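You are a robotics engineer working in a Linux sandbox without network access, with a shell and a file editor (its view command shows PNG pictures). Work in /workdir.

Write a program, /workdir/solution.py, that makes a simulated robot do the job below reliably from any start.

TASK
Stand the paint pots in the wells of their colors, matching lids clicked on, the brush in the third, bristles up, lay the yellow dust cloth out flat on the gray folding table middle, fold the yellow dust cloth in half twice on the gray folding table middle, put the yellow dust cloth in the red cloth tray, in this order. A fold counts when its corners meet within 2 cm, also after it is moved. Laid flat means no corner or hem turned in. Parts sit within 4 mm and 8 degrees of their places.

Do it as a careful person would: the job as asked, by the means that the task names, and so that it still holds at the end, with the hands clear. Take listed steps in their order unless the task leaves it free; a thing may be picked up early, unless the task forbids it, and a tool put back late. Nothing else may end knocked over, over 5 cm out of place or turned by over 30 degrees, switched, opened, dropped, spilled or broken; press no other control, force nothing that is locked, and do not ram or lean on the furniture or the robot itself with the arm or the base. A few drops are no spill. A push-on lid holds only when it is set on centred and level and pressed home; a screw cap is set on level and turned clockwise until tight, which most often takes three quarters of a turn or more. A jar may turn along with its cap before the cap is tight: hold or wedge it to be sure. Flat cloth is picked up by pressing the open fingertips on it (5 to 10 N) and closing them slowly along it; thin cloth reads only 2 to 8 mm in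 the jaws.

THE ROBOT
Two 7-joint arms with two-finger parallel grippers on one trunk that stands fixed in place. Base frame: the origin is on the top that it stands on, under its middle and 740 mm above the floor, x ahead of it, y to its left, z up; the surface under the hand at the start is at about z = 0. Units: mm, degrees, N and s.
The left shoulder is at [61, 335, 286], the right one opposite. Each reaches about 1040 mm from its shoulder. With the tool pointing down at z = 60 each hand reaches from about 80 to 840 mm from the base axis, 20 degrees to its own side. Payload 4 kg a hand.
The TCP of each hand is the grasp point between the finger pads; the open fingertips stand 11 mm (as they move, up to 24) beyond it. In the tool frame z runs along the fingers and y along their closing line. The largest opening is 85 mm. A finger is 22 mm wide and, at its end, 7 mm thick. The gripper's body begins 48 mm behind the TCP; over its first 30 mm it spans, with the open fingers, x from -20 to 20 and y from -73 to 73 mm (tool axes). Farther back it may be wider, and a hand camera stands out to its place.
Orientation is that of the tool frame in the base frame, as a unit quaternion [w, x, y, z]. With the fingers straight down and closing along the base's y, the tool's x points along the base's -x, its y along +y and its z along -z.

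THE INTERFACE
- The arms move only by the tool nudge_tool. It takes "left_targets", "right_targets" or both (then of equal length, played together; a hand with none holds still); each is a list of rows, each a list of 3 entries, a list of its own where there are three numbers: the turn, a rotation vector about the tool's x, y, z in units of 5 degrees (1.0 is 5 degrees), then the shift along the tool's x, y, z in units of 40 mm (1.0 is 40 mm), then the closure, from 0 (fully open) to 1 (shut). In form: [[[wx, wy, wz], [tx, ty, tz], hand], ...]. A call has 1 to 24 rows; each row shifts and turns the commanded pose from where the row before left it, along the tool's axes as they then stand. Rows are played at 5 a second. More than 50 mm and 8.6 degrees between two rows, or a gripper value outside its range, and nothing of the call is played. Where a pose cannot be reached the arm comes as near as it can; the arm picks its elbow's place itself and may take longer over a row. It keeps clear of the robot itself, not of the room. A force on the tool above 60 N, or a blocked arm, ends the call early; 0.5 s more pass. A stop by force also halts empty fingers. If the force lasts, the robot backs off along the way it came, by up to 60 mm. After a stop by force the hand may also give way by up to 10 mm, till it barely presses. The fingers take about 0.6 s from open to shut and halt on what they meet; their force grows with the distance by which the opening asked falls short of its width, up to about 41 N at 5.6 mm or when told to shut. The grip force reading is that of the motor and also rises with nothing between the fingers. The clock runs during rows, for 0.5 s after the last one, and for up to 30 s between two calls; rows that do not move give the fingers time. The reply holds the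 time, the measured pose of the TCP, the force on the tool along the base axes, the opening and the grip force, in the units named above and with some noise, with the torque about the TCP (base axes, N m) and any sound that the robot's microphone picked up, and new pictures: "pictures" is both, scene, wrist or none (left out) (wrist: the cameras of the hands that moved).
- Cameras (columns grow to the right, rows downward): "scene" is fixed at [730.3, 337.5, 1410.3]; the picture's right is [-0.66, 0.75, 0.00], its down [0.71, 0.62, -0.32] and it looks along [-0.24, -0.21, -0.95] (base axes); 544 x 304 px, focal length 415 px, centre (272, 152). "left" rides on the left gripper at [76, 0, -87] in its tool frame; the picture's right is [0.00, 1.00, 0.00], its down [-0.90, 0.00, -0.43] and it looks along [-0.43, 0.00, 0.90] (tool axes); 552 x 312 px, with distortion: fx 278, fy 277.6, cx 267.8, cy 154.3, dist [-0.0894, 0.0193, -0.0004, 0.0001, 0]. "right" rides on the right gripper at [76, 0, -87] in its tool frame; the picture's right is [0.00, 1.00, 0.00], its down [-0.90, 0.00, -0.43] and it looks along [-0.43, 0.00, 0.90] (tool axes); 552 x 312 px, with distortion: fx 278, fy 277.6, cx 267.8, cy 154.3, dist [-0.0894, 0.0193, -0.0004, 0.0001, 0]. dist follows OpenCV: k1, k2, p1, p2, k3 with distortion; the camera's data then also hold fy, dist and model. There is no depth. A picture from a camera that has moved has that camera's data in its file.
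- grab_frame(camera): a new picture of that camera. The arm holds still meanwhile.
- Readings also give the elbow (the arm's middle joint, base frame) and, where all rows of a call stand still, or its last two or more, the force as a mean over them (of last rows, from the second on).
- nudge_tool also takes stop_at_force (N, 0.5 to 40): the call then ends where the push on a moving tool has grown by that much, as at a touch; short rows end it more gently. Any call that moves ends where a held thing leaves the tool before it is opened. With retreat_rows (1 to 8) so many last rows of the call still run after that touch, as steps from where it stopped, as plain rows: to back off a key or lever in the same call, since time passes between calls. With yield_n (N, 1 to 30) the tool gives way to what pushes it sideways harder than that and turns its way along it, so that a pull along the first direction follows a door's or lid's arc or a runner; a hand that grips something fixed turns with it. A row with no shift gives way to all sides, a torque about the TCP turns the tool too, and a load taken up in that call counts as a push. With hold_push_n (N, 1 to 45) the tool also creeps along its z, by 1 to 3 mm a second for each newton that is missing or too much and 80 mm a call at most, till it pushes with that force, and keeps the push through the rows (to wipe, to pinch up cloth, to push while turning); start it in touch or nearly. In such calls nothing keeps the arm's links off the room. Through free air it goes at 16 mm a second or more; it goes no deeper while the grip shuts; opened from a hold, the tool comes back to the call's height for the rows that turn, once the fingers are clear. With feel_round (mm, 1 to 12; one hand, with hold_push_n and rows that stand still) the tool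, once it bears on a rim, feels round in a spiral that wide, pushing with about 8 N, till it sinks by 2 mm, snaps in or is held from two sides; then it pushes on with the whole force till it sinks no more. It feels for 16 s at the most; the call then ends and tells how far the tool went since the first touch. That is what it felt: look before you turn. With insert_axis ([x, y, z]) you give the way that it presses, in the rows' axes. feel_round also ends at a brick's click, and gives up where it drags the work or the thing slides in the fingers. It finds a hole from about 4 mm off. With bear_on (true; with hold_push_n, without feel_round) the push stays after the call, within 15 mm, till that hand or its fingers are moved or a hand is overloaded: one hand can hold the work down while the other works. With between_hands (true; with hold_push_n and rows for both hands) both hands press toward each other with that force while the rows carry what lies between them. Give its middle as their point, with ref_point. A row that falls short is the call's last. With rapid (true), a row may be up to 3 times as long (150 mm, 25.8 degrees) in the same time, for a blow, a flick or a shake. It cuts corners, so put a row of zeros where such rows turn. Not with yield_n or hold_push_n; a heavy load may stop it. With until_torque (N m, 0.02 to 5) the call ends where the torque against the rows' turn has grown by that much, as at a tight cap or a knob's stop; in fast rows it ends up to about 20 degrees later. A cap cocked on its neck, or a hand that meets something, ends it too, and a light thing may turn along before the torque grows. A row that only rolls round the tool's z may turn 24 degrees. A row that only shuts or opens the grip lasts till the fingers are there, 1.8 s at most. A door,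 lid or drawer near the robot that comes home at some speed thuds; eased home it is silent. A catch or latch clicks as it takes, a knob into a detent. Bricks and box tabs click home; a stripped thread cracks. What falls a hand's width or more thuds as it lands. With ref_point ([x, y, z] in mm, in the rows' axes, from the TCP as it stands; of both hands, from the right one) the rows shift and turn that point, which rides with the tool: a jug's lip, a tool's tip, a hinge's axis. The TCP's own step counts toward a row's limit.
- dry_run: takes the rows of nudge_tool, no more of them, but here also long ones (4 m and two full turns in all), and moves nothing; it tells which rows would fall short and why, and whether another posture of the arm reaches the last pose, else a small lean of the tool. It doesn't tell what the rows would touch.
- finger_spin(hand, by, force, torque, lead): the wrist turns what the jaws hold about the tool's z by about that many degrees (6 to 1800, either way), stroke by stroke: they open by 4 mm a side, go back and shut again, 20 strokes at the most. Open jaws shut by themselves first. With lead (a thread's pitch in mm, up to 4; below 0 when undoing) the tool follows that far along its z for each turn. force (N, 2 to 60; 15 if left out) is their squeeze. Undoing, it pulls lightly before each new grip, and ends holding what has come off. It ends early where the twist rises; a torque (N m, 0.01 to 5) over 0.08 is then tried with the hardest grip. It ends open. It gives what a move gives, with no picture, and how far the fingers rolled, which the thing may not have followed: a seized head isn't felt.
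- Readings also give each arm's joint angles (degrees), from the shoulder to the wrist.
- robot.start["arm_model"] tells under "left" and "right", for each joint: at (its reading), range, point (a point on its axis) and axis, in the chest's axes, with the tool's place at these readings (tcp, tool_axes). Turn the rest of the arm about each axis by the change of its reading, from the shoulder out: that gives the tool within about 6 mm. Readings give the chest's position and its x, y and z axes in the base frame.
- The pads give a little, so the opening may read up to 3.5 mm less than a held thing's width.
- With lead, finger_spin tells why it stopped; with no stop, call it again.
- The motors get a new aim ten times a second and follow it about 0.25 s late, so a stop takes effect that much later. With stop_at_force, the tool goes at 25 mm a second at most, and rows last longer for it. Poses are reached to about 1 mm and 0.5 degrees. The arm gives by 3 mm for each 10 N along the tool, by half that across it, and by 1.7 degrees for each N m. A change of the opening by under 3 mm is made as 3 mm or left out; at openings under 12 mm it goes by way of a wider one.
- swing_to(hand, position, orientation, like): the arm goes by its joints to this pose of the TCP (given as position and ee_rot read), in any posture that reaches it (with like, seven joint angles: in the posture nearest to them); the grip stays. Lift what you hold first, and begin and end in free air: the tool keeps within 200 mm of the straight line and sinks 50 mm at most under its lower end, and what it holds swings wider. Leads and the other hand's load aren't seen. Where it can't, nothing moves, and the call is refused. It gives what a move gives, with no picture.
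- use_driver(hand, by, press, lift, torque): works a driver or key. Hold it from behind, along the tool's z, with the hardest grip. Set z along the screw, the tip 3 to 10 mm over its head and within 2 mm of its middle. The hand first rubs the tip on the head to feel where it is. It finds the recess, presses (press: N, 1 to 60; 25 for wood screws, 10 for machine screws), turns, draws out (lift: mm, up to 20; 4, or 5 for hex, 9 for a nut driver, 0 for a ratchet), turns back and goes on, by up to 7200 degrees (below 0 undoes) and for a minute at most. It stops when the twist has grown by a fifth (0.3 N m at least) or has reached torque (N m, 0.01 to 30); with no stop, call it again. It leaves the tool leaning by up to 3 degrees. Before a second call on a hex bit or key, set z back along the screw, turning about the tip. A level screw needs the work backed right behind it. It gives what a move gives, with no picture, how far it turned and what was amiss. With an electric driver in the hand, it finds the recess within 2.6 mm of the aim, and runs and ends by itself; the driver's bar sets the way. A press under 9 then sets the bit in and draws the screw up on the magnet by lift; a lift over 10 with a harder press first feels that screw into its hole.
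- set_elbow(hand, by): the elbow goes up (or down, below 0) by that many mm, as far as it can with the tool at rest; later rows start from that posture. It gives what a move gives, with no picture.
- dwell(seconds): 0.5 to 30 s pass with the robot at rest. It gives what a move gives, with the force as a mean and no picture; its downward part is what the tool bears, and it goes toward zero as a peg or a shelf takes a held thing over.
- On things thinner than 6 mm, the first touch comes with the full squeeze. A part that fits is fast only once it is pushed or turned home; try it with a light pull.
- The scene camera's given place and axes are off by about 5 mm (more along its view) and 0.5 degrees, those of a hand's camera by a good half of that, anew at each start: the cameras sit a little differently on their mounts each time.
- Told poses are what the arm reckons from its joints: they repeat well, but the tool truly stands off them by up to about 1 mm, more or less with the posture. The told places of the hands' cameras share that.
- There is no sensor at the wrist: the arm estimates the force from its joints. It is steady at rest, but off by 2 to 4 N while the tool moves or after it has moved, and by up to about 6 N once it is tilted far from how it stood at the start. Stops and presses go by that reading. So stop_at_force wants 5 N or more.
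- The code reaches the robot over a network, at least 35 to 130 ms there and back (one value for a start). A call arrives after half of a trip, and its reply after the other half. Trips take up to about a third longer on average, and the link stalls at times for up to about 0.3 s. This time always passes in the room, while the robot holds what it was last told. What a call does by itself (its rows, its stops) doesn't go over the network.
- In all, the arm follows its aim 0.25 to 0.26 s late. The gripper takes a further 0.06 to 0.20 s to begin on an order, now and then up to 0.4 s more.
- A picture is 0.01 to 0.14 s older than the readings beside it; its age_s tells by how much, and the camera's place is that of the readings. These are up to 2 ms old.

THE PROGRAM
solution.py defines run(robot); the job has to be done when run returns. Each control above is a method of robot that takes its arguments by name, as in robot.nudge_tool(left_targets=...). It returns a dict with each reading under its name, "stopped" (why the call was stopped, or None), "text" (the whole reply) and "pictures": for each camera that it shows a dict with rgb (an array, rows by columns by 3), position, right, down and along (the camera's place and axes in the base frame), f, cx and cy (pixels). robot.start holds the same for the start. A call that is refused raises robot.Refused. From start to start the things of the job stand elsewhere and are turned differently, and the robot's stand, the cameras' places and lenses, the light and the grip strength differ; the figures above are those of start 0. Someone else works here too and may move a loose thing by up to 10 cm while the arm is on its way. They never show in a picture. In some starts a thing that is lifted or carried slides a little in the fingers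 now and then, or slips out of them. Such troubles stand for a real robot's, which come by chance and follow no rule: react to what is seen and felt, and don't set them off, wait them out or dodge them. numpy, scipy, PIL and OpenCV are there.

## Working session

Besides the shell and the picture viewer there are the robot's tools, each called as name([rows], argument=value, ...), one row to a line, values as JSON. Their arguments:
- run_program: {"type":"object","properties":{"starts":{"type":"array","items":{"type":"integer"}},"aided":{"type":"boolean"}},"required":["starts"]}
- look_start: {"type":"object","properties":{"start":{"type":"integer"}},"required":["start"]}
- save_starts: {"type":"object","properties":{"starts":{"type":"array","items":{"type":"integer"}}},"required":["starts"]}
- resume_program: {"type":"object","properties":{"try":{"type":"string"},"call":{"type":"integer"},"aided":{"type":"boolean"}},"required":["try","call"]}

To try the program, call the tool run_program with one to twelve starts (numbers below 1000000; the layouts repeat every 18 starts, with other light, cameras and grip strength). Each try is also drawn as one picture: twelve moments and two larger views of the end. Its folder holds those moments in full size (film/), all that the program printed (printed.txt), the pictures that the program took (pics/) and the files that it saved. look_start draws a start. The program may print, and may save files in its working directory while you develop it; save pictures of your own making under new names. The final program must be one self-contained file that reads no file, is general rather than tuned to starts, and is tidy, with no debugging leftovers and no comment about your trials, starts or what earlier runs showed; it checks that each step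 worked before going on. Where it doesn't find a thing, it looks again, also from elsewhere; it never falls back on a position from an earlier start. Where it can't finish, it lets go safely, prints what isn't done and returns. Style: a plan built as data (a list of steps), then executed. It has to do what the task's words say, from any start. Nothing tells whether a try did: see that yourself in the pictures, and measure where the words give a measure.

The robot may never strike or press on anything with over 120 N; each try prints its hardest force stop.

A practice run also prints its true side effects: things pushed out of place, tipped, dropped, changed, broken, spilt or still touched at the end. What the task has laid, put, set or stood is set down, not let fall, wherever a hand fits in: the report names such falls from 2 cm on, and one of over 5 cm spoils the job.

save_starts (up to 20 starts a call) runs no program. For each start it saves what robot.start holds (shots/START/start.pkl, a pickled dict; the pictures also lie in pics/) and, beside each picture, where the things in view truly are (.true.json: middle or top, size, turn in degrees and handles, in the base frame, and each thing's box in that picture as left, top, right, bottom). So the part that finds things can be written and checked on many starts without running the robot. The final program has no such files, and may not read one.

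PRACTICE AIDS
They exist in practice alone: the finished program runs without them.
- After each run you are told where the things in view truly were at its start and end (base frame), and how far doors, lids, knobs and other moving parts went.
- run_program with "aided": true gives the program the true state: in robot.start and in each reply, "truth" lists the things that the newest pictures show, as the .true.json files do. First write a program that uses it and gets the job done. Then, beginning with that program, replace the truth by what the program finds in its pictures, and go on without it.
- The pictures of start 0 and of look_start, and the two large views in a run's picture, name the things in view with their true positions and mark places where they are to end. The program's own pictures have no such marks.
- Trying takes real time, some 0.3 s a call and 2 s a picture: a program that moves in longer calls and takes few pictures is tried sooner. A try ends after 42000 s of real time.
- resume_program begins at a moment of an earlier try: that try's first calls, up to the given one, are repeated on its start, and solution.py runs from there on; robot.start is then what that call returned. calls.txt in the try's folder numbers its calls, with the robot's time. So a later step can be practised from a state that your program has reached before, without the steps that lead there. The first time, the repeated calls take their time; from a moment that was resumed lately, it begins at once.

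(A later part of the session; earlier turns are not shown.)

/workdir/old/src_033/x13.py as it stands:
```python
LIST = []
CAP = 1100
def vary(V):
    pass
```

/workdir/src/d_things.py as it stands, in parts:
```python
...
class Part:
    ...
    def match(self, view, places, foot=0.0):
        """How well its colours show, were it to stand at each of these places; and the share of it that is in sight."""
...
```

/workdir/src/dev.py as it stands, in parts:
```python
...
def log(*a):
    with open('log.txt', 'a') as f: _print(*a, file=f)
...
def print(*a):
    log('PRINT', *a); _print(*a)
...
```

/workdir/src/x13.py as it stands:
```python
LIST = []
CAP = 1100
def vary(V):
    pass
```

```bash
cd /workdir; sed -n 255,315p src/g_cloth.py; grep -n "def fold_again" -A22 old/src_031/h_work.py; grep -n "def second_hold" -A14 old/src_031/h_work.py; ls old
```

```text
        body.travel({hand: moved(lows[hand], dz=SAFE_HEIGHT) if hand in lows else body.rest_pose(hand) for hand in body.hands})
        body.play_out(Path(*lows).to(*[moved(low, dz=14) for low in lows.values()]))
        for hand in lows:
            hand.aim = moved(hand.pose, opening=hand.aim[6])
        body.play_out(Path(*lows).to(*[moved(low, dz=1) for low in lows.values()], rows=2))
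        self.bear_down(list(lows), force)

    def bear_down(self, hands, force):
        self.body.play(Path(*hands).to(*[hand.braced(force) for hand in hands], rows=3).wait(1), hold_push_n=force)

    def slide_jaws(self, hands, openings, force, stroke=(0.0, 0.0)):
        """Opens or closes the fingers step by step while their tips stay pressed on the cloth.

        The tips reach out as they close, and the hand makes room for that a row late, so that the push never drops."""
        path, step = Path(*hands), np.array(stroke) / len(openings)
        rises = 0.6 * np.diff(tip_reach(np.r_[hands[0].aim[6], openings]))
        for opening, rise in zip(openings, rises if rises.sum() < 0 else np.r_[0.3, rises]):
            path.to(*[moved(p, step, rise, opening) for p in path.ends()])
        self.body.play(path.wait(2) if step.any() else path, hold_push_n=force)

    def rise_to(self, hands, height, speed):
        self.body.play_out(Path(*hands).to(*[moved(hand.aim, dz=height - tip_of(hand.aim)[2]) for hand in hands], speed=speed))

    def pinch(self, flight, force):
        """Pinches the cloth up and lifts it a little; gives the thickness in each of the hold's grips."""
        hands, opening = list(flight.keys), flight.hold.grips[0].opening
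        self.press({hand: keys[0] for hand, keys in flight.keys.items()}, force)
        self.slide_jaws(hands, [*np.linspace(opening, 14, max(2, round(opening / 16)))[1:], 0.0], force)
        self.rise_to(hands, 26, 60)
        return np.array([hand.opening for hand in hands])

    def put_back(self, flight, opening):
        """Undoes a pinch: the fingers draw the cloth flat again as they open."""
        hands = list(flight.keys)
        self.rise_to(hands, 4, 60)
        self.bear_down(hands, 7)
        self.slide_jaws(hands, np.linspace(14, opening, round(opening / 14)), 7)
        self.rise_to(hands, 35, 90)

    def hang(self, flight):
        """Lifts the pinched cloth and draws the hands apart, a hem till it is taut. The rest of the flight keeps that span."""
        hands, wide = list(flight.keys), [keys[3] for keys in flight.keys.values()]
        by_hem = isinstance(flight.hold, Lay)
        slack = max(-8.0 * by_hem, flight.hold.span - apart(flight.hold.grips[0].xy, flight.hold.grips[-1].xy))
        line = unit((tip_of(wide[0]) - tip_of(wide[-1]))[:2])

        def widened(by):
            return [moved(p, side * line * by / 2) for p, side in zip(wide, (1, -1))]

        def tension():
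            return float((hands[-1].force - hands[0].force)[:2] @ line / 2)

        self.body.play_out(Path(*hands).through(flight.part(1, 2), 130).through(flight.part(2, 3), 190).wait(1))
        if len(hands) < 2:
            return
        gain, idle = -min(slack, 16) * by_hem, None
        if slack + gain > 8 and self.body.play(Path(*hands).to(*widened(gain), speed=14), stop_at_force=12):
            gain = apart(*[tip_of(hand.pose) for hand in hands]) - flight.hold.span - 8
        for gain in np.arange(gain, min(gain + 37, 25), 4) if by_hem else ():
            self.body.play_out(Path(*hands).to(*widened(gain)).wait(3))
            idle = np.clip(tension(), 0, 4) if idle is None else idle
253:    def fold_again(self):
254-        """Both layers are held if the pinch at the open side is thick and neither layer stays behind on the table."""
255-        flight = self.handler.plan(self.second_hold(self.corners))
256-        if not flight:
257-            raise Trouble("no way to fold the cloth again")
258-        held, reaches = self.handler.pinch(flight, self.SECOND_FORCE), self.wings(flight)
259-        mostly, most = reaches[:, :, 0], reaches[:, :, 1]
260-        uneven = np.any(abs(np.diff(mostly) + 1) > 13) or np.any(most - mostly > 11)
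261-        if uneven or np.any(held < (3.7, 2.6)) or held.max() > 9.5:
262-            self.handler.put_back(flight, FULL_OPEN)
263-            raise Trouble("both layers of the cloth could not be taken")
264-        self.handler.glide(flight)
265-        self.handler.let_go(flight)
266-        if not self.lies_folded(self.landed_quarter(flight), 10, 8, 6, 9.5):
267-            raise Trouble("the second fold is not true")
268-
269-    def lies_folded(self, corners, *limits):
270-        """Looks at the cloth that is folded twice."""
271-        sheet = self.see(260, corners, 3 + self.floor)
272-        self.folds, self.corners = 2, ordered(sheet.quad(), corners)
273-        return sheet.fits(QUARTER, *np.multiply(limits, self.leeway))
274-
275-    # ------------------------------------------------------------ into the tray
193:        def second_holds(flight):
194-            half = flight.shape[[3, 0, 1, 2]]
195-            return [self.second_hold(spun(half - half.mean(0), turn) + half.mean(0) - (abs(turn) * 1.5, 0)) for turn in (0, -5, 5)]
196-
197-        corners = np.roll(corners, -int(apart(corners[1], corners[2]) > apart(corners[0], corners[1])), 0)
198-        inset = (14, 17, 12)[self.misses % 3]
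199-        return self.middle_hold(corners[:2].mean(0), corners[2:].mean(0), CLOTH[0], (inset, inset), 46.0, lean=(-15, -34, -38),
200-                                bias=1.0, clockwise=0.12, rear=-5 * heading(laid.course) if laid else np.zeros(2), then=second_holds)
201-
202:    def second_hold(self, half):
203-        """The hold by the middles of the open side and of the crease.
204-
205-        The half that leads comes underneath and falls a little short. The bias makes up for that, and so does the way
206-        in which a top layer comes to lie: slightly to the left of the lower one."""
207-        def turn_to_edge(flight):
208-            corners = self.landed_quarter(flight)
209-            return (wrap(120 - bearing(corners[3] - corners[1])) / 110) ** 2
210-
211-        a, b = half[[0, 3]].mean(0), half[1:3].mean(0)
212-        return self.middle_hold(a, b, CLOTH[1], self.SECOND_INSETS[self.rounds % 3], FULL_OPEN, lean=self.SECOND_LEAN,
213-                                bias=self.SECOND_BIAS, rear=-5 * across(unit(b - a)), after=turn_to_edge)
214-
215-    @staticmethod
216-    def landed_quarter(flight):
src_016
src_018
src_019
src_020
src_022
src_023
src_025
src_026
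src_027
src_028
src_029a
src_030
src_031
src_032
src_033
```

```bash
cd /workdir; for r in 027 028 030 031 033; do echo "=== $r"; grep -n "bias\|BIAS\|SECOND_\|def vary" -h old/src_$r/h_work.py old/src_$r/x13.py old/src_$r/g_cloth.py | cut -c1-220; grep -n "def vary" -A5 old/src_$r/x13.py; done; diff old/src_028/g_cloth.py old/src_033/g_cloth.py | cut -c1-200 | head -220
```

```text
=== 027
18:    SECOND_INSETS, SECOND_FORCE = (16, 14), 14
19:    SECOND_LEAN = (-12, -24, -34, -38, -38, -38, -38)
189:        return self.middle_hold(half[[0, 3]].mean(0), half[1:3].mean(0), CLOTH[1], self.SECOND_INSETS, FULL_OPEN,
190:                                lean=self.SECOND_LEAN, after=turn_to_edge)
235:            held, reaches = self.handler.pinch(flight, self.SECOND_FORCE), self.wings(flight)
3:def vary(V):
3:def vary(V):
4-    pass
=== 028
18:    SECOND_INSETS, SECOND_FORCE, SECOND_BIAS = (16, 14), 14, 3.5
19:    SECOND_LEAN = (-12, -24, -34, -38, -38, -38, -38)
193:        The half that leads comes underneath and falls a little short. The bias makes up for that, and so does the way
200:        return self.middle_hold(a, b, CLOTH[1], self.SECOND_INSETS, FULL_OPEN, lean=self.SECOND_LEAN,
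201:                                bias=self.SECOND_BIAS, rear=-5 * across(unit(b - a)), after=turn_to_edge)
246:            held, reaches = self.handler.pinch(flight, self.SECOND_FORCE), self.wings(flight)
248:            uneven = np.any(abs(np.diff(mostly) + 2 * self.SECOND_BIAS) > 11) or np.any(most - mostly > 10)
3:def vary(V):
4:    ClothWork.SECOND_INSETS = ((16, 14), (36, 14))[V % 2]
6:    log('VARY', ClothWork.SECOND_INSETS, Lay.BACK)
37:    bias: float = 0.0           # of the pinches, toward the side that will trail
194:            ways[hand][:, :2, :2] -= hold.bias * np.array([[heading(angle)] for angle in courses - turns])
3:def vary(V):
4-    ClothWork.SECOND_INSETS = ((16, 14), (36, 14))[V % 2]
5-    Lay.BACK = (22.0, 0.0)[V // 2 % 2]
6-    log('VARY', ClothWork.SECOND_INSETS, Lay.BACK)
=== 030
18:    SECOND_INSETS, SECOND_FORCE, SECOND_BIAS = (16, 14), 14, 5.5
19:    SECOND_LEAN = (-12, -24, -34, -38, -38, -38, -38)
193:                                bias=1.0, clockwise=0.12, rear=-5 * heading(laid.course) if laid else np.zeros(2), then=second_holds)
198:        The half that leads comes underneath and falls a little short. The bias makes up for that, and so does the way
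205:        return self.middle_hold(a, b, CLOTH[1], self.SECOND_INSETS, FULL_OPEN, lean=self.SECOND_LEAN,
206:                                bias=self.SECOND_BIAS, rear=-5 * across(unit(b - a)), after=turn_to_edge)
251:        held, reaches = self.handler.pinch(flight, self.SECOND_FORCE), self.wings(flight)
253:        uneven = np.any(abs(np.diff(mostly) + 2 * self.SECOND_BIAS) > 11) or np.any(most - mostly > 10)
3:def vary(V):
38:    bias: float = 0.0           # of the pinches, toward the side that will trail
196:            ways[hand][:, :2, :2] -= hold.bias * np.array([[heading(angle)] for angle in courses - turns])
3:def vary(V):
4-    pass
=== 031
18:    SECOND_INSETS, SECOND_FORCE, SECOND_BIAS = ((30, 14), (36, 14), (36, 14)), 14, 3.5
19:    SECOND_LEAN = (-12, -24, -34, -38, -38, -38, -38)
200:                                bias=1.0, clockwise=0.12, rear=-5 * heading(laid.course) if laid else np.zeros(2), then=second_holds)
205:        The half that leads comes underneath and falls a little short. The bias makes up for that, and so does the way
212:        return self.middle_hold(a, b, CLOTH[1], self.SECOND_INSETS[self.rounds % 3], FULL_OPEN, lean=self.SECOND_LEAN,
213:                                bias=self.SECOND_BIAS, rear=-5 * across(unit(b - a)), after=turn_to_edge)
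258:        held, reaches = self.handler.pinch(flight, self.SECOND_FORCE), self.wings(flight)
3:def vary(V):
38:    bias: float = 0.0           # of the pinches, toward the side that will trail
196:            ways[hand][:, :2, :2] -= hold.bias * np.array([[heading(angle)] for angle in courses - turns])
3:def vary(V):
4-    pass
=== 033
250:                                bias=1.0, clockwise=0.12, rear=-5 * heading(laid.course) if laid else np.zeros(2), then=second_holds)
260:                                bias=1.0, rear=-5 * across(unit(b - a)), after=turn_to_edge)
3:def vary(V):
37:    bias: float = 0.0           # of the pinches, toward the side that will trail
196:            ways[hand][:, :2, :2] -= hold.bias * np.array([[heading(angle)] for angle in courses - turns])
3:def vary(V):
4-    pass
22d21
<     curled: bool = False        # at a corner: whether its tip is turned under
36a36
>     clockwise: float = 0.0      # the cost of each degree that the cloth is turned that way, which tends to skew it
57c57
<     OVER, SLANT, BACK, PULL, LEAN, EXACT = 28.0, -4.0, 22.0, 2.8, 28.0, 2
---
>     OVER, SLANT, PULL, LEAN, EXACT = 28.0, -4.0, 2.8, 28.0, 2
86a87
>     STRETCH, TILT = 6.0, 0.7
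171c172,173
<         shares = np.r_[0, 0, 0.33, 0.67, [1] * (1 + len(glide))]
---
>         shares = np.r_[0, 0, 0, 0.33, 0.67, [1] * (1 + len(glide))]
>         spans = np.r_[0, min(hold.span, apart(places[0], places[-1])), [hold.span] * (len(shares) - 2)]
176,177c178,179
<             keys[:, :, :2] = centre + (ends - onward * glide[-1, 0] - centre)[:, None] * shares[:, None] + half * hold.span / 2
<             keys[:, 5:, :2] += onward[:, None] * glide[:, :1]
---
>             keys[:, :, :2] = centre + (ends - onward * glide[-1, 0] - centre)[:, None] * shares[:, None] + half * spans[:, None] / 2
>             keys[:, 6:, :2] += onward[:, None] * glide[:, :1]
179c181
<             keys[:, :, 2] = np.r_[max(min(110.0, hold.drop / 2), tip_of(low)[2]), [hold.drop + 45] * 4, glide[:, 1]]
---
>             keys[:, :, 2] = np.r_[max(min(110.0, hold.drop / 2), tip_of(low)[2]), [hold.drop + 45] * 5, glide[:, 1]]
183c185
<             keys[:, :, 3] = low[3] + turns[:, None] * shares + twist * np.r_[0, 0.5, [1] * (3 + len(glide))]
---
>             keys[:, :, 3] = low[3] + turns[:, None] * shares + twist * np.r_[0, 0.5, 0.5, [1] * (3 + len(glide))]
205c207
<             total = cost + rows[:, 0] + (turns / 120) ** 2 + np.maximum(0, ahead @ hold.rear)
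---
>             total = cost + rows[:, 0] + (turns / 120) ** 2 + np.maximum(0, ahead @ hold.rear) - hold.clockwise * np.minimum(0, turns)
222c224
<             eased, flight.keys = self.body.polish(flight.keys, np.r_[[0.02] * (len(hold.glide) + 4), 0.1, 0.3])
---
>             eased, flight.keys = self.body.polish(flight.keys, np.r_[[0.02] * (len(hold.glide) + 5), 0.1, 0.3])
294c296
<         hands, wide = list(flight.keys), [keys[2] for keys in flight.keys.values()]
---
>         hands, wide = list(flight.keys), [keys[3] for keys in flight.keys.values()]
305c307
<         self.body.play_out(Path(*hands).through(flight.part(1, 2), 130).through([[p] for p in widened(-slack)], 190).wait(1))
---
>         self.body.play_out(Path(*hands).through(flight.part(1, 2), 130).through(flight.part(2, 3), 190).wait(1))
316c318
<         self.change_span(flight, gain)
---
>         self.change_span(flight, gain - 0.45 * max(0.0, tension() - 8))
320c322
<         first, second = flight.part(2)
---
>         first, second = flight.part(3)
336c338
<         self.body.play_out(Path(*hands).through(flight.part(2, 7), 190).wait(4))
---
>         self.body.play_out(Path(*hands).through(flight.part(3, 8), 190).wait(4))
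338c340,345
<         self.body.play_out(Path(*hands).through(flight.part(7, 9), 150).through(flight.part(9, 11), 90))
---
>         path = Path(*hands).through(flight.part(8, 10), 150)
>         if any(hand.joints[1] < 0 for hand in hands):   # the upper arm passes the upright, where its elbow may stray
>             self.body.play_out(path)
>             self.body.raise_elbows(hands, 22)
>             path = Path(*hands)
>         self.body.play_out(path.through(flight.part(10, 12), 90))
348c355
<         A curled tip is first wiped open on the table. Where the arms have no room for all this, the hem is just let go."""
---
>         Where the arms have no room for that, the hem is just let go."""
350,356c357
<         body.raise_elbows(hands, 9)
<         path = Path(*hands)
<         if body.foresee({hand: np.vstack([hand.aim, keys[-3:]]) for hand, keys in flight.keys.items()})[1].min() < 14:
<             body.play_out(path.grip(44, 3).up(100))
<             return
<         if any(grip.curled for grip in flight.grips.values()):
<             path.to(*[moved(keys[-3], -onward * Lay.BACK, -1) for keys in flight.keys.values()], speed=60)
---
>         path, stroke = Path(*hands), onward * np.diff(flight.hold.glide[-2:, 0])
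358,361c359,393
<         body.play_out(path.through(flight.part(-3, -2), 60).to(*landed, speed=60).wait(1))
<         self.bear_down(hands, 9)
<         self.slide_jaws(hands, np.linspace(12, 44, 5), 9, onward * np.diff(flight.hold.glide[-2:, 0]))
<         body.play_out(Path(*hands).up(30, speed=90).up(70))
---
>         path.through(flight.part(-3, -2), 60).to(*landed, speed=60)
>         if body.make_room({hand: np.vstack([rows, moved(rows[-1], stroke)]) for hand, rows in path.rows.items()}):
>             body.play_out(path.wait(1))
>             if body.make_room({hand: np.array([hand.aim, moved(hand.aim, stroke)]) for hand in hands}):
>                 self.bear_down(hands, 9)
>                 self.slide_jaws(hands, np.linspace(12, 44, 5), 9, stroke)
>                 body.play_out(Path(*hands).up(30, speed=90).up(70))
>                 return
>         body.play_out(Path(*hands).grip(44, 3).up(100))
> 
>     def stretch(self, spots, moves):
>         """Presses both hands on the cloth and draws it taut between them; tells whether they could reach."""
>         line = bearing(spots[1] - spots[0])
>         found = [option for turn in (0, 90) for option in self.pinches([Grip(xy, line + turn, 0.0, upright=20) for xy in spots], 1)]
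>         for cost, taken in sorted(found, key=lambda option: option[0]):
>             ways = {hand: np.array([[low, moved(low, move)]]) for (hand, (_, low)), move in zip(taken.items(), moves)}
>             if max(cost, self.body.rate(ways)[0]) < FORBIDDEN / 4:
>                 self.press({hand: way[0, 0] for hand, way in ways.items()}, self.STRETCH)
>                 path = Path(*ways).to(*[moved(hand.aim, move) for hand, move in zip(ways, moves)], speed=40)
>                 self.body.play(path.wait(2), hold_push_n=self.STRETCH)
>                 self.body.play_out(Path(*ways).up(12, speed=30).up(100))
>                 return True
>         return False
> 
>     def stroke(self, corner, outward, length):
>         """Strokes a corner flat from so far inside it. One finger holds the cloth down while the other one opens."""
>         opening = min(length + 22, 80.0)
>         shift = outward * (opening - 10) / 2
>         for _, taken in self.pinches([Grip(corner - outward * (length + 12) + shift, bearing(outward), opening, 15)], 1):
>             for hand, (_, low) in taken.items():
>                 self.press({hand: by_tips(np.r_[tip_of(low) - (*shift, 0), low[3], low[4:6] + outward * self.TILT, 10])}, 8)
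>                 self.slide_jaws([hand], np.linspace(10, opening, 9)[1:], 8, shift)
>                 self.body.play_out(Path(hand).up(30, speed=90).up(70))
>                 return True
>         return False
363,364c395,396
<     def pat(self, spots, outward, height=2.0, sweep=0.0):
<         """Presses the cloth flat with the shut fingertips, spot after spot. They sweep outward so far before they press."""
---
>     def pat(self, spots, outward):
>         """Presses the cloth flat with the shut fingertips, spot after spot."""
369c401
<                 lows = [tip_pose(spot, height + abs(aside) * 0.19, yaw, outward * lean + across(outward) * aside)
---
>                 lows = [tip_pose(spot, 2 + abs(aside) * 0.19, yaw, outward * lean + across(outward) * aside)
371,372c403
<                 first = moved(lows[0], -outward * sweep)
<                 ways.append([moved(first, dz=SAFE_HEIGHT), first, *lows, moved(lows[1], dz=SAFE_HEIGHT)])
---
>                 ways.append([moved(lows[0], dz=SAFE_HEIGHT), *lows, moved(lows[1], dz=SAFE_HEIGHT)])
379c410
<                 self.pat(part, outward, height, sweep)
---
>                 self.pat(part, outward)
383,385c414,415
<         for low in np.linspace(way[2], way[3], len(spots)):
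<             first = moved(low, -outward * sweep)
<             body.play_out(path.to(moved(first, dz=26)).through([[moved(first, dz=3), moved(low, dz=3)]], 60))
---
>         for low in np.linspace(way[1], way[2], len(spots)):
>             body.play_out(path.to(moved(low, dz=26)).to(moved(low, dz=3), speed=60))
395c425
<         least = wrap(bearing(goal[3] - goal[1]) - diagonal)
---
>         least, rim = wrap(bearing(goal[3] - goal[1]) - diagonal), subdivided(corners[None, [0, 1, 2, 3, 0]], 3)[0] - start
397c427
<                                                              (0, -8, 8, -16, 16), (least, least + 360)[:1 + (least < -90)]):
---
>                                                              (0, -8, 8, -16, 16), (least, least - 360 * np.sign(least))[:1 + (abs(least) > 90)]):
400c430
<             room = self.room(np.array([place + spun(corners - start, turn) for place, turn in zip(places, turns)]))
---
>             room = self.room(np.array([place + spun(rim, turn) for place, turn in zip(places, turns)]))
411a442,461
> 
>     def take_edge(self, key, outward):
>         """Takes the four corners that stand out over the table's edge by their faces; tells whether it has them all."""
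>         body, hand = self.body, self.body.left
>         above, beside = moved(key, outward * 25, 135, 70), moved(key, outward * 50, 0, 70)
>         body.travel({hand: above})
>         body.play_out(Path(hand).to(beside).to(moved(key, opening=70), speed=70).wait(1))
>         body.play_out(Path(hand).grip(14, 4).grip(0).wait(2))
>         taken = hand.opening >= 3.3
>         if not taken:
>             body.play_out(Path(hand).grip(70, 3).to(beside, speed=70).to(above))
>         return taken
> 
>     def slip_out(self):
>         """Lets go of an edge that is held by its faces: the upper finger opens, and the lower one is drawn out."""
>         body, hand = self.body, self.body.left
>         axes, loose = axes_of(hand.aim), moved(hand.aim, opening=32)
>         loose[:3] += axes[:, 1] * np.sign(axes[2, 1]) * 14
>         body.play_out(Path(hand).to(loose, rows=3).wait(2))
>         body.play_out(Path(hand).to(loose - np.r_[axes[:, 2] * 45, np.zeros(4)], speed=70).up(90))
```

```bash
cd /workdir; diff old/src_028/a_core.py old/src_033/a_core.py | cut -c1-200 | head -150; grep -n "def braced" -A12 src/*.py
```

```text
12a13
> PATIENCE = 3300.0               # s after which a step that has failed is not tried again
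215a217,222
> 
>     @property
>     def twisted(self):
>         """Whether the shoulder or the wrist has turned over, so that it bends the other way than in the upright posture."""
>         upright = self.model.upright(self.pose[None])[0]
>         return bool(np.any((np.degrees(upright[[1, 5]]) > 8) & (np.degrees(self.joints[[1, 5]]) < -8)))
src/a_core.py:224:    def braced(self, force):
src/a_core.py-225-        """The aim that keeps the hand in its place, and level, while the arm gives under this push from below."""
src/a_core.py-226-        _, _, points, axes = self.model.forward(self.joints[None])
src/a_core.py-227-        levers = np.cross(axes[0], tip_of(self.pose) - points[0])
src/a_core.py-228-        turns = JOINT_GIVE * levers[:, 2] * force / 1000
src/a_core.py-229-        shift, tilt = np.radians(turns) @ levers, turns @ axes[0]
src/a_core.py-230-        return self.aim - (shift[0], shift[1], 0, 0, -tilt[1], tilt[0], 0)
src/a_core.py-231-
src/a_core.py-232-    def outward(self, xy):
src/a_core.py-233-        """The heading from the shoulder to this place: the middle of the wrist's range there."""
src/a_core.py-234-        return bearing(np.asarray(xy)[:2] - self.model.shoulder[:2])
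src/a_core.py-235-
src/a_core.py-236-    def yaws(self, xy, yaw, period=180.0):
```

```bash
cd /workdir; cat src/dev.py | head -70; cat > /tmp/rt.py <<'E'
import glob,re,sys,os,time
for r in sys.argv[1:]:
    print('==',r)
    for d in sorted(glob.glob(f'runs/{r}_start*')):
        T=[(float(m.group(1)),float(m.group(2))) for l in open(d+'/log.txt') for m in [re.match(r'\[([\d.]+)\].* real (\d+)',l)] if m]
        if not T: continue
        tot=0; marks=[]; nxt=200
        for c,x in T:
            tot+=x
            if c>nxt: marks.append(int(tot)); nxt+=200
        print(d.split('start')[1], 'sim',T[-1][0],'real',int(tot),marks, time.strftime('%H:%M',time.gmtime(os.path.getmtime(d+'/log.txt'))))
E
python3 /tmp/rt.py 031 032 033
```

```text
# ---------------------------------------------------------------- DEV
import pickle, time, os, sys, traceback
np.set_printoptions(precision=1, suppress=True, linewidth=200)
_play, _swing = Body.play, Body.swing
START = int(os.getcwd().split('start')[-1].split('_')[0]) if 'start' in os.getcwd().split('/')[-1] else -1
def log(*a):
    with open('log.txt', 'a') as f: _print(*a, file=f)
_print = print
def print(*a):
    log('PRINT', *a); _print(*a)
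def _state(self, h, want):
    log('    ', h.side[0], ' '.join(f'{v:.1f}' for v in h.pose), '| err', ' '.join(f'{v:.1f}' for v in (h.pose - want)[:4]), '| F', ' '.join(f'{v:.1f}' for v in h.force), '| T', ' '.join(f'{v:.2f}' for v in np.array(self.reply[h.side + '_ft_torque']) @ axes_of(h.pose)), '| q', *np.degrees(h.joints).round().astype(int))
def _text(self):
    extra = [l for l in self.reply['text'].split('\n') if not l.startswith(('left', 'right', 'chest', 'clock', 'stopped', 'stops so'))]
    if extra: log('     TEXT', extra)
def _who(n=2):
    f, names = sys._getframe(n), []
    while f and len(names) < 3: names.append(f.f_code.co_name); f = f.f_back
    return '<'.join(names)
def _logged(self, path, **o):
    t = time.time(); want = dict(zip(path.hands, path.ends()))
    r = _play(self, path, **o)
    log(f"[{self.reply['clock']:.1f}] {_who()} rows {len(path.rows[path.hands[0]])-1} real {time.time()-t:.0f} {o or ''} {(r or '')[:110]}")
    for h in path.hands: _state(self, h, want[h])
    _text(self)
    return r
def _swung(self, hand, goal):
    t = time.time(); r = _swing(self, hand, goal)
    log(f"[{self.reply['clock']:.1f}] SWING real {time.time()-t:.0f} {r or ''}"); _state(self, hand, goal); _text(self)
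    return r
_arrived = Body.arrived
def _elbowed(self, goals):
    q = {h: h.joints.copy() for h in goals}; t = self.reply['clock']; r = _arrived(self, goals)
    if t != self.reply['clock'] or not r: log(f"[{self.reply['clock']:.1f}] ELBOW", '' if r else 'ASTRAY', *[f'{h.side} {np.degrees(q[h]).round()} -> {np.degrees(h.joints).round()}' for h in goals])
    return r
Body.play, Body.swing, Body.arrived = _logged, _swung, _elbowed
SHOTS = []
class Spy:
    """keeps every picture with the truth beside it"""
    def __init__(self, robot): self.r = robot; self.scene = None; self.tag = ''
    def __getattr__(self, n): return getattr(self.r, n)
    def grab_frame(self, camera):
        r = self.r.grab_frame(camera=camera); T = {t['name']: t for t in r.get('truth', [])}; sc = self.scene
        sh = dict(n=len(SHOTS), tag=self.tag or _who(3), camera=camera, pic=r['pictures'][camera], truth=T, opening={h.side: h.opening for h in sc.body.hands}, poses={h.side: h.pose.copy() for h in sc.body.hands},
                  mount=sc.mount.copy(), gray=sc.gray, pose=sc.hand.pose.copy(), clock=sc.body.reply['clock'])
        SHOTS.append(dict(truth=T, tag=sh['tag'])); self.tag = ''
        with open('shots.pk', 'ab') as f: pickle.dump(sh, f)
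        c = T.get('yellow dust cloth')
        log('SHOT', sh['n'], sh['tag'], *(('CLOTH', np.array(c['own_corners']).astype(int).tolist(), 'open', c['lies_open'], 'top', c['top_z']) if c else ()))
        return r
def spied(robot):
    spy = Spy(robot); init = Scene.__init__
    def __init__(self, body): init(self, body); spy.scene = self
    Scene.__init__ = __init__
    return spy
def last(name):
    return next((s['truth'][name] for s in SHOTS[::-1] if name in s['truth']), None)
== 031
140 sim 1199.9 real 8874 [1163, 3677, 5415, 6406, 7664] 06:09
141 sim 1198.8 real 7951 [1061, 3098, 5008, 5899, 6912] 05:59
142 sim 1188.8 real 7960 [1013, 2854, 4842, 5894, 7032] 05:58
143 sim 1198.1 real 8569 [1229, 3297, 5322, 6325, 7536] 06:04
144 sim 1196.9 real 8385 [1062, 3022, 5057, 6157, 7299] 06:04
145 sim 1194.5 real 8375 [1044, 3363, 5257, 6127, 7248] 06:04
146 sim 1170.1 real 8178 [780, 3033, 5073, 6298, 7285] 06:03
147 sim 1198.2 real 8733 [811, 3404, 5271, 6257, 7612] 06:09
148 sim 1196.2 real 8255 [887, 2967, 5007, 5898, 7101] 06:02
149 sim 1199.2 real 8940 [888, 3385, 5330, 6336, 7852] 06:12
150 sim 1192.7 real 7995 [1198, 2957, 4946, 5983, 7009] 05:58
151 sim 1198.9 real 8205 [780, 3342, 5266, 6232, 7114] 06:01
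== 032
162 sim 638.2 real 2796 [698, 1637, 2557] 08:53
163 sim 627.9 real 2924 [651, 1753, 2783] 08:55
164 sim 639.8 real 3127 [761, 1982, 2856] 08:58
165 sim 637.1 real 2761 [549, 1676, 2639] 08:53
168 sim 639.1 real 2679 [666, 1538, 2566] 08:51
169 sim 639.6 real 2589 [537, 1726, 2483] 08:51
172 sim 639.3 real 2958 [686, 1803, 2658] 08:55
177 sim 637.6 real 2852 [683, 1658, 2638] 08:54
181 sim 538.8 real 2638 [724, 2026] 08:50
182 sim 183.5 real 472 [] 08:12
186 sim 465.6 real 2267 [784, 1872] 08:42
228 sim 578.9 real 2845 [610, 1813] 08:53
== 033
180 sim 1097.6 real 5481 [650, 1870, 3192, 3923, 4965] 11:39
182 sim 1098.2 real 5192 [655, 1777, 3249, 3969, 4846] 11:32
183 sim 1098.7 real 5703 [523, 1916, 3347, 4327, 5164] 11:44
184 sim 1059.4 real 5234 [623, 1743, 3020, 3982, 4973] 11:36
185 sim 1099.4 real 5332 [575, 1698, 2992, 3887, 4854] 11:36
187 sim 1099.7 real 5810 [524, 1834, 3239, 4181, 5206] 11:44
188 sim 1098.4 real 5353 [646, 1859, 3194, 3937, 4968] 11:36
189 sim 1097.9 real 5519 [591, 1955, 3210, 4234, 5119] 11:39
191 sim 1097.7 real 5373 [577, 1613, 3026, 3932, 4862] 11:38
193 sim 1099.9 real 5797 [650, 1849, 3274, 4133, 5265] 11:45
196 sim 1055.5 real 5135 [697, 1697, 3007, 3875, 4841] 11:32
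204 sim 1099.2 real 5301 [695, 1603, 3062, 3962, 4840] 11:36
```

```bash
cd /workdir; cat t_q3.py; cat src/f_sheet.py; cat src/i_main.py
```

```text
import pickle,sys
from lib import *
items=sorted(pickle.load(open('quarters.pk','rb')),key=lambda t:t[0])
for sp,name,tray,sh in items:
    v=seen(sh); C=np.array(sh['truth']['yellow dust cloth']['own_corners'])
    z=Sheet(v,C.mean(0)[:2],z=7 if tray else 3); q=z.quad(); k=np.argmin(np.linalg.norm(q-C.mean(0)[:2],axis=1))
    out=[]
    for sig in (1.3,1.8):
      slopes=100*np.hypot(*np.gradient(cv2.GaussianBlur(z.shade,(0,0),sig)))
      for m,R in ((11,60),(14,60),(14,45)):
        region=z.inside(m)&(np.linalg.norm(z.grid-q[k],axis=2)<R)
        out.append(np.percentile(slopes[region],98))
    a,b=apart(q[k],q[k-1]),apart(q[k],q[(k+1)%4]); a2,b2=apart(q[(k+1)%4],q[(k+2)%4]),apart(q[k-1],q[(k+2)%4])
    if a>b: a,b,a2,b2=b,a,b2,a2
    w,c=z.strays()
    print(f"{name+('T' if tray else ''):9s} {sp:2d} r",' '.join(f'{x:.1f}' for x in out),f'| short {a:.0f} {a2:.0f} long {b:.0f} {b2:.0f} w {w:.1f} stack {c[k]:.1f} other {np.delete(c,k).max():.1f}', 'PASS' if z.fits(QUARTER,*((12,12,8,16) if tray else (10,8,6,9.5))) else '')


# ---------------------------------------------------------------- seeing the cloth

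CLOTH = np.array([333.0, 272.0])


def fit_line(points):
    """A point on the line through these points, its direction, and how far they stray from it."""
    dx, dy, x, y = cv2.fitLine(np.float32(points), cv2.DIST_HUBER, 0.7, 0.01, 0.01)[:, 0].astype(float)
    along = np.array([dx, dy]) * np.sign(np.array([dx, dy]) @ (points[-1] - points[0]))
    return np.array([x, y]), along, float(np.std((points - (x, y)) @ across(along)))


def crossing(first, second):
    normal = across(second[1])
    return first[0] + first[1] * ((second[0] - first[0]) @ normal) / (first[1] @ normal + 1e-9)


def side_lengths(corners):
    return np.linalg.norm(np.roll(corners, -1, 0) - corners, axis=1)


def is_yellow(colours):
    red, blue = colours[..., 1], colours[..., 2]
    return (blue < -0.52) & (red < 0.6) & (red < -0.45 * blue)


def wings(view, hand, line):
    """How far a cloth that is pinched across its middle reaches along a line and against it."""
    tip, out, aside, reaches = tip_of(hand.pose)[:2], np.arange(40.0, 190), np.arange(-44.0, 45, 2), []
    for way in (line, -line):
        places = tip + out[:, None] * way + aside[:, None, None] * across(line)
        colours, seen = view.at(np.dstack([places, np.full(places.shape[:2], 3.0)]))
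        cloth = opened(is_yellow(colours) & seen, 1)
        ends = [out[row].max() for row in cloth if row.sum() > 50]
        reaches.append(np.percentile(ends, 92) if len(ends) > 4 else math.nan)
    return reaches


@dataclasses.dataclass(eq=False)
class Corner:
    """A point of the outline that may be one of the cloth's corners."""
    xy: np.ndarray
    sides: tuple                # the headings in which the outline leaves it, anticlockwise and clockwise
    index: int = 0
    trust: float = 1.0


class Sheet:
    """The cloth as one picture shows it from above: its outline runs anticlockwise, a point to each mm."""

    def __init__(self, view, near, reach=330, z=2.0):
        self.grid, colours, seen = view.plan(z, near, reach, 1.0)
        self.shade = colours[..., 0]
        red, blue = colours[..., 1], colours[..., 2]
        yellow = is_yellow(colours) & seen
        sheen = (blue < -0.27) & (red < -0.5 * blue) & (red > 0) & (self.shade > 0) & seen
        sheen &= closed(yellow, 12) | closed(yellow | opened(sheen & ~yellow, 4), 5)
        found = blobs(opened(closed(yellow | sheen, 2), 2), 2500)
        if not found:
            raise Trouble("the cloth is not in sight")
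        self.mask = ndimage.binary_fill_holes(found[0])
        border = max(cv2.findContours(self.mask.astype(np.uint8), cv2.RETR_EXTERNAL, cv2.CHAIN_APPROX_NONE)[0], key=len)[:, 0]
        self.whole = ndimage.minimum_filter(seen, 9, mode="constant")[border[:, 1], border[:, 0]].mean() > 0.985
        points = ndimage.gaussian_filter1d(self.grid[border[:, 1], border[:, 0]], 1.5, axis=0, mode="wrap")
        points = points[::int(np.sign(cv2.contourArea(np.float32(points), True)))]
        run = np.r_[0, np.cumsum(np.linalg.norm(np.diff(points, axis=0), axis=1))]
        self.outline = np.array([np.interp(np.arange(run[-1]), run, column) for column in points.T]).T
        self.area, self.centre = float(self.mask.sum()), self.grid[self.mask].mean(0)

    def stretch(self, first, last):
        return self.outline.take(np.arange(first, last), 0, mode="wrap")

    def quad(self):
        """The four-sided figure that fits the outline; its first side is a long one."""
        box = rectangle(*box_round(self.outline))[::-1]
        box = np.roll(box, int(apart(box[0], box[1]) < apart(box[1], box[2])), 0)
        lines = []
        for a, b in zip(box, np.roll(box, -1, 0)):
            along, depth = ((self.outline - a) @ np.c_[unit(b - a), across(unit(b - a))]).T
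            mine = (depth < 45) & (along > 14) & (along < apart(a, b) - 14)
            lines.append(fit_line(self.outline[mine][np.argsort(along[mine])]) if mine.sum() > 20 else (a, unit(b - a)))
        return np.array([crossing(lines[i - 1], lines[i]) for i in range(4)])

    def strays(self):
        """How far the outline strays from its four-sided figure, in mm: along the sides, and at each corner."""
        quad = self.quad()
        sides = np.array([block(a, b, 0, 0) for a, b in zip(quad, np.roll(quad, 1, 0))])
        reach, off = np.linalg.norm(self.outline[:, None] - quad, axis=2), plan_gap(self.outline, sides).min(1)
        near = reach <= np.clip(1.7 * reach.min(0), 30, 60)
        return off[~near.any(1)].max(initial=0), np.maximum(reach.min(0) - 2, (off[:, None] * near).max(0))

    def tips(self):
        """For each corner of its four-sided figure: its place, the way outward from it, and how much of it is missing."""
        quad = self.quad()
        return [(xy, unit(unit(xy - a) + unit(xy - b)), flaw)
                for xy, a, b, flaw in zip(quad, np.roll(quad, 1, 0), np.roll(quad, -1, 0), self.strays()[1])]

    def loose_tips(self):
        """Its tips, but for those that are plainly missing where the cloth is smooth: they lie turned under."""
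        return [(xy, outward, flaw) for xy, outward, flaw in self.tips() if flaw < 10 or self.roughness(xy, 2 * flaw + 22) > 1.45]

    def slack(self):
        """A spot just inside each corner; and for the long sides, the short ones and the diagonals, how much each pair lacks."""
        places, quad = self.grid[self.depths > 13], self.quad()
        spots = np.array([places[np.argmax(places @ outward)] for _, outward, _ in self.tips()])
        groups = (((0, 1), (2, 3)), (1, 0)), (((1, 2), (3, 0)), (0, 1)), (((0, 2), (1, 3)), (1, 1))
        return spots, [{(i, j): max(np.linalg.norm(CLOTH * sides) - apart(quad[i], quad[j]),
                                    np.linalg.norm((CLOTH - 31) * sides) - apart(spots[i], spots[j])) for i, j in pairs}
                       for pairs, sides in groups]

    def flaws(self, size):
        """How far the outline is from a rectangle of this size, in mm: in length, in width, along its sides, at its corners."""
        along, corners = self.strays()
        return np.r_[abs(side_lengths(self.quad()).reshape(2, 2) - size).max(0), along, corners.max()]

    def fits(self, size, *limits):
        return bool(np.all(self.flaws(size) < limits))

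    @property
    def folded(self):
        """Whether it is small and square like a cloth that is folded."""
        return self.area < 0.6 * np.prod(CLOTH) and self.area > 0.88 * np.prod(box_round(self.outline)[2:])

    def slopes(self):
        return 100 * np.hypot(*np.gradient(cv2.GaussianBlur(self.shade, (0, 0), 1.8)))

    def depths(self):
        """For each cell: how far inside the outline it lies."""
        return cv2.distanceTransform(self.mask.astype(np.uint8), cv2.DIST_L2, 3)

    def roughness(self, xy, radius, margin=4):
        """The steepest changes of shade on the cloth round a place, in per cent for each mm."""
        inside = self.depths > margin
        slopes = self.slopes[inside][np.linalg.norm(self.grid[inside] - xy, axis=1) < radius]
        return float(np.percentile(slopes, 97)) if len(slopes) else math.inf

    def corners(self):
        """The outline's points that look most like a corner lying flat: sharp, square, straight-sided and smooth."""
        before, after = (np.roll(self.outline, step, 0) - self.outline for step in (14, -14))
        angles = np.degrees(np.arctan2(after[:, 0] * before[:, 1] - after[:, 1] * before[:, 0], (after * before).sum(1))) % 360
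        corners = []
        for i in np.flatnonzero((angles == ndimage.minimum_filter1d(angles, 41, mode="wrap")) & (angles < 135)):
            first, second = fit_line(self.stretch(i - 30, i - 4)), fit_line(self.stretch(i + 5, i + 31))
            angle = 180 - wrap(bearing(second[1]) - bearing(first[1]))
            blunt = min(apart(crossing(first, second), self.outline[i]), 8.0)
            inward = bearing(second[1] - first[1])
            doubt = ((angle - 90) / 22) ** 2 + (max(0.0, blunt - 2) / 2.5) ** 2 + ((first[2] + second[2]) / 1.2) ** 2 \
                + min(3.0, (self.roughness(self.outline[i], 42) / 2.5) ** 2)
            corners.append(Corner(self.outline[i] - heading(inward) * min(blunt, 2.5),
                                  (bearing(second[1]), bearing(-first[1])), i, math.exp(-doubt / 2)))
        return sorted(corners, key=lambda corner: -corner.trust)

    def hem_end(self, index, last):
        """A plain point of the outline, to stand in for the first or the last corner of a hem."""
        along = bearing(fit_line(self.stretch(index - 15, index + 16))[1]) + 90 * last
        return Corner(self.outline[index % len(self.outline)], (along, along + 90), index, 0.04)

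    def hems(self):
        """Stretches of the outline that may each be one hem: how likely that is, its two ends, and its true length."""
        corners, round_it, hems = self.corners()[:6], len(self.outline), []
        pairs = list(itertools.permutations(corners, 2))
        for corner in corners[:3]:
            pairs += [(corner, self.hem_end(corner.index + 220, True)), (self.hem_end(corner.index - 220, False), corner)]
        sides = (self.quad() - np.roll(self.quad(), 1, 0)) * (self.area > 0.65 * np.prod(CLOTH))
        before, after = (np.roll(self.outline, step, 0) for step in (40, -40))
        chords = (after - before) / np.linalg.norm(after - before, axis=1, keepdims=True)
        dents = ((self.outline - before) * chords[:, ::-1] * [-1, 1]).sum(1)
        for a, b in pairs:
            gap, length = apart(a.xy, b.xy), (b.index - a.index) % round_it
            if gap < 110 or length > 420:
                continue
            side = CLOTH[int(length < 305 and abs(sides @ unit(b.xy - a.xy)).max() < 292)]
            dent = max(0.0, dents.take(np.arange(a.index + 25, a.index + length - 25), mode="wrap").max() - 3)
            between = max([0.0] + [corner.trust for corner in corners if 20 < (corner.index - a.index) % round_it < length - 20])
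            worth = math.sqrt(max(a.trust, 0.005) * max(b.trust, 0.005)) * min(1.0, length / 200) ** 2 \
                + 0.3 * math.exp(-((gap - side) / 16) ** 2) * (length < gap * 1.04 and a in corners and b in corners)
            worth *= (1.0 if side == CLOTH[1] else 0.6 * math.exp(-(max(0, length - 345) / 30) ** 2)) \
                / (1 + (dent / 9) ** 2) / (1 + (between / 0.25) ** 2)
            hems.append((worth, a, b, side if min(a.trust, b.trust) > 0.1 and length > 160 else min(side, length)))
        return [hem for hem in hems if hem[3] > 210]


# ---------------------------------------------------------------- the job


@dataclasses.dataclass
class Step:
    """A step of the job. Where it fails, the job goes back to the step that is named; with none, it ends there."""
    words: str
    action: object
    back_to: str = None


def make_plan(scene):
    parts, cloth = PartHandler(scene), ClothWork(scene)
    flat = "lay the cloth out flat"
    return [Step("find the things", scene.survey, "find the things"),
            *[Step(words, functools.partial(parts.fit_in, name)) for words, name in (
                ("stand the cream pot in its well", "cream pot"), ("stand the green pot in its well", "green pot"),
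                ("click the cream lid on", "cream lid"), ("click the green lid on", "green lid"),
                ("stand the brush in the third well", "brush"))],
            Step(flat, cloth.lay_flat, flat),
            Step("fold the cloth in half", cloth.fold_once, flat),
            Step("press the crease", cloth.press_crease, flat),
            Step("fold the cloth in half again", cloth.fold_again, flat),
            Step("put the cloth in the tray", cloth.stow, flat)]


def clear_away(body):
    """Lowers whatever the hands still hold, lets go and takes them up out of the way."""
    holding = [hand for hand in body.hands if hand.aim[6] < 5 and hand.opening > 0.8]
    with contextlib.suppress(Trouble, body.robot.Refused):
        if holding:
            height = min(tip_of(hand.aim)[2] for hand in holding)
            body.play(Path(*holding).up(min(-1, 20 - height), speed=25), stop_at_force=8)
    for hand in body.hands:
        with contextlib.suppress(Trouble, body.robot.Refused):
            if hand.aim[6] < 40 or tip_of(hand.aim)[2] < SAFE_HEIGHT:
                body.play(Path(hand).grip(max(44, hand.aim[6]), 3).up(max(1, SAFE_HEIGHT - tip_of(hand.aim)[2])))


def execute(plan, body, repeats=40):
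    """Goes through the plan; gives the steps that are not done."""
    index = 0
    while index < len(plan):
        step = plan[index]
        try:
            step.action()
            index += 1
        except (Trouble, body.robot.Refused) as trouble:
            print(f"{step.words}: {trouble}")
            clear_away(body)
            if not step.back_to or not repeats or body.reply["clock"] > PATIENCE:
                break
            index, repeats = [other.words for other in plan].index(step.back_to), repeats - 1
    return plan[index:]


def run(robot):
    body = Body(robot)
    undone = execute(make_plan(Scene(body)), body)
    clear_away(body)
    print("not done: " + "; ".join(step.words for step in undone) if undone else "all done")
```

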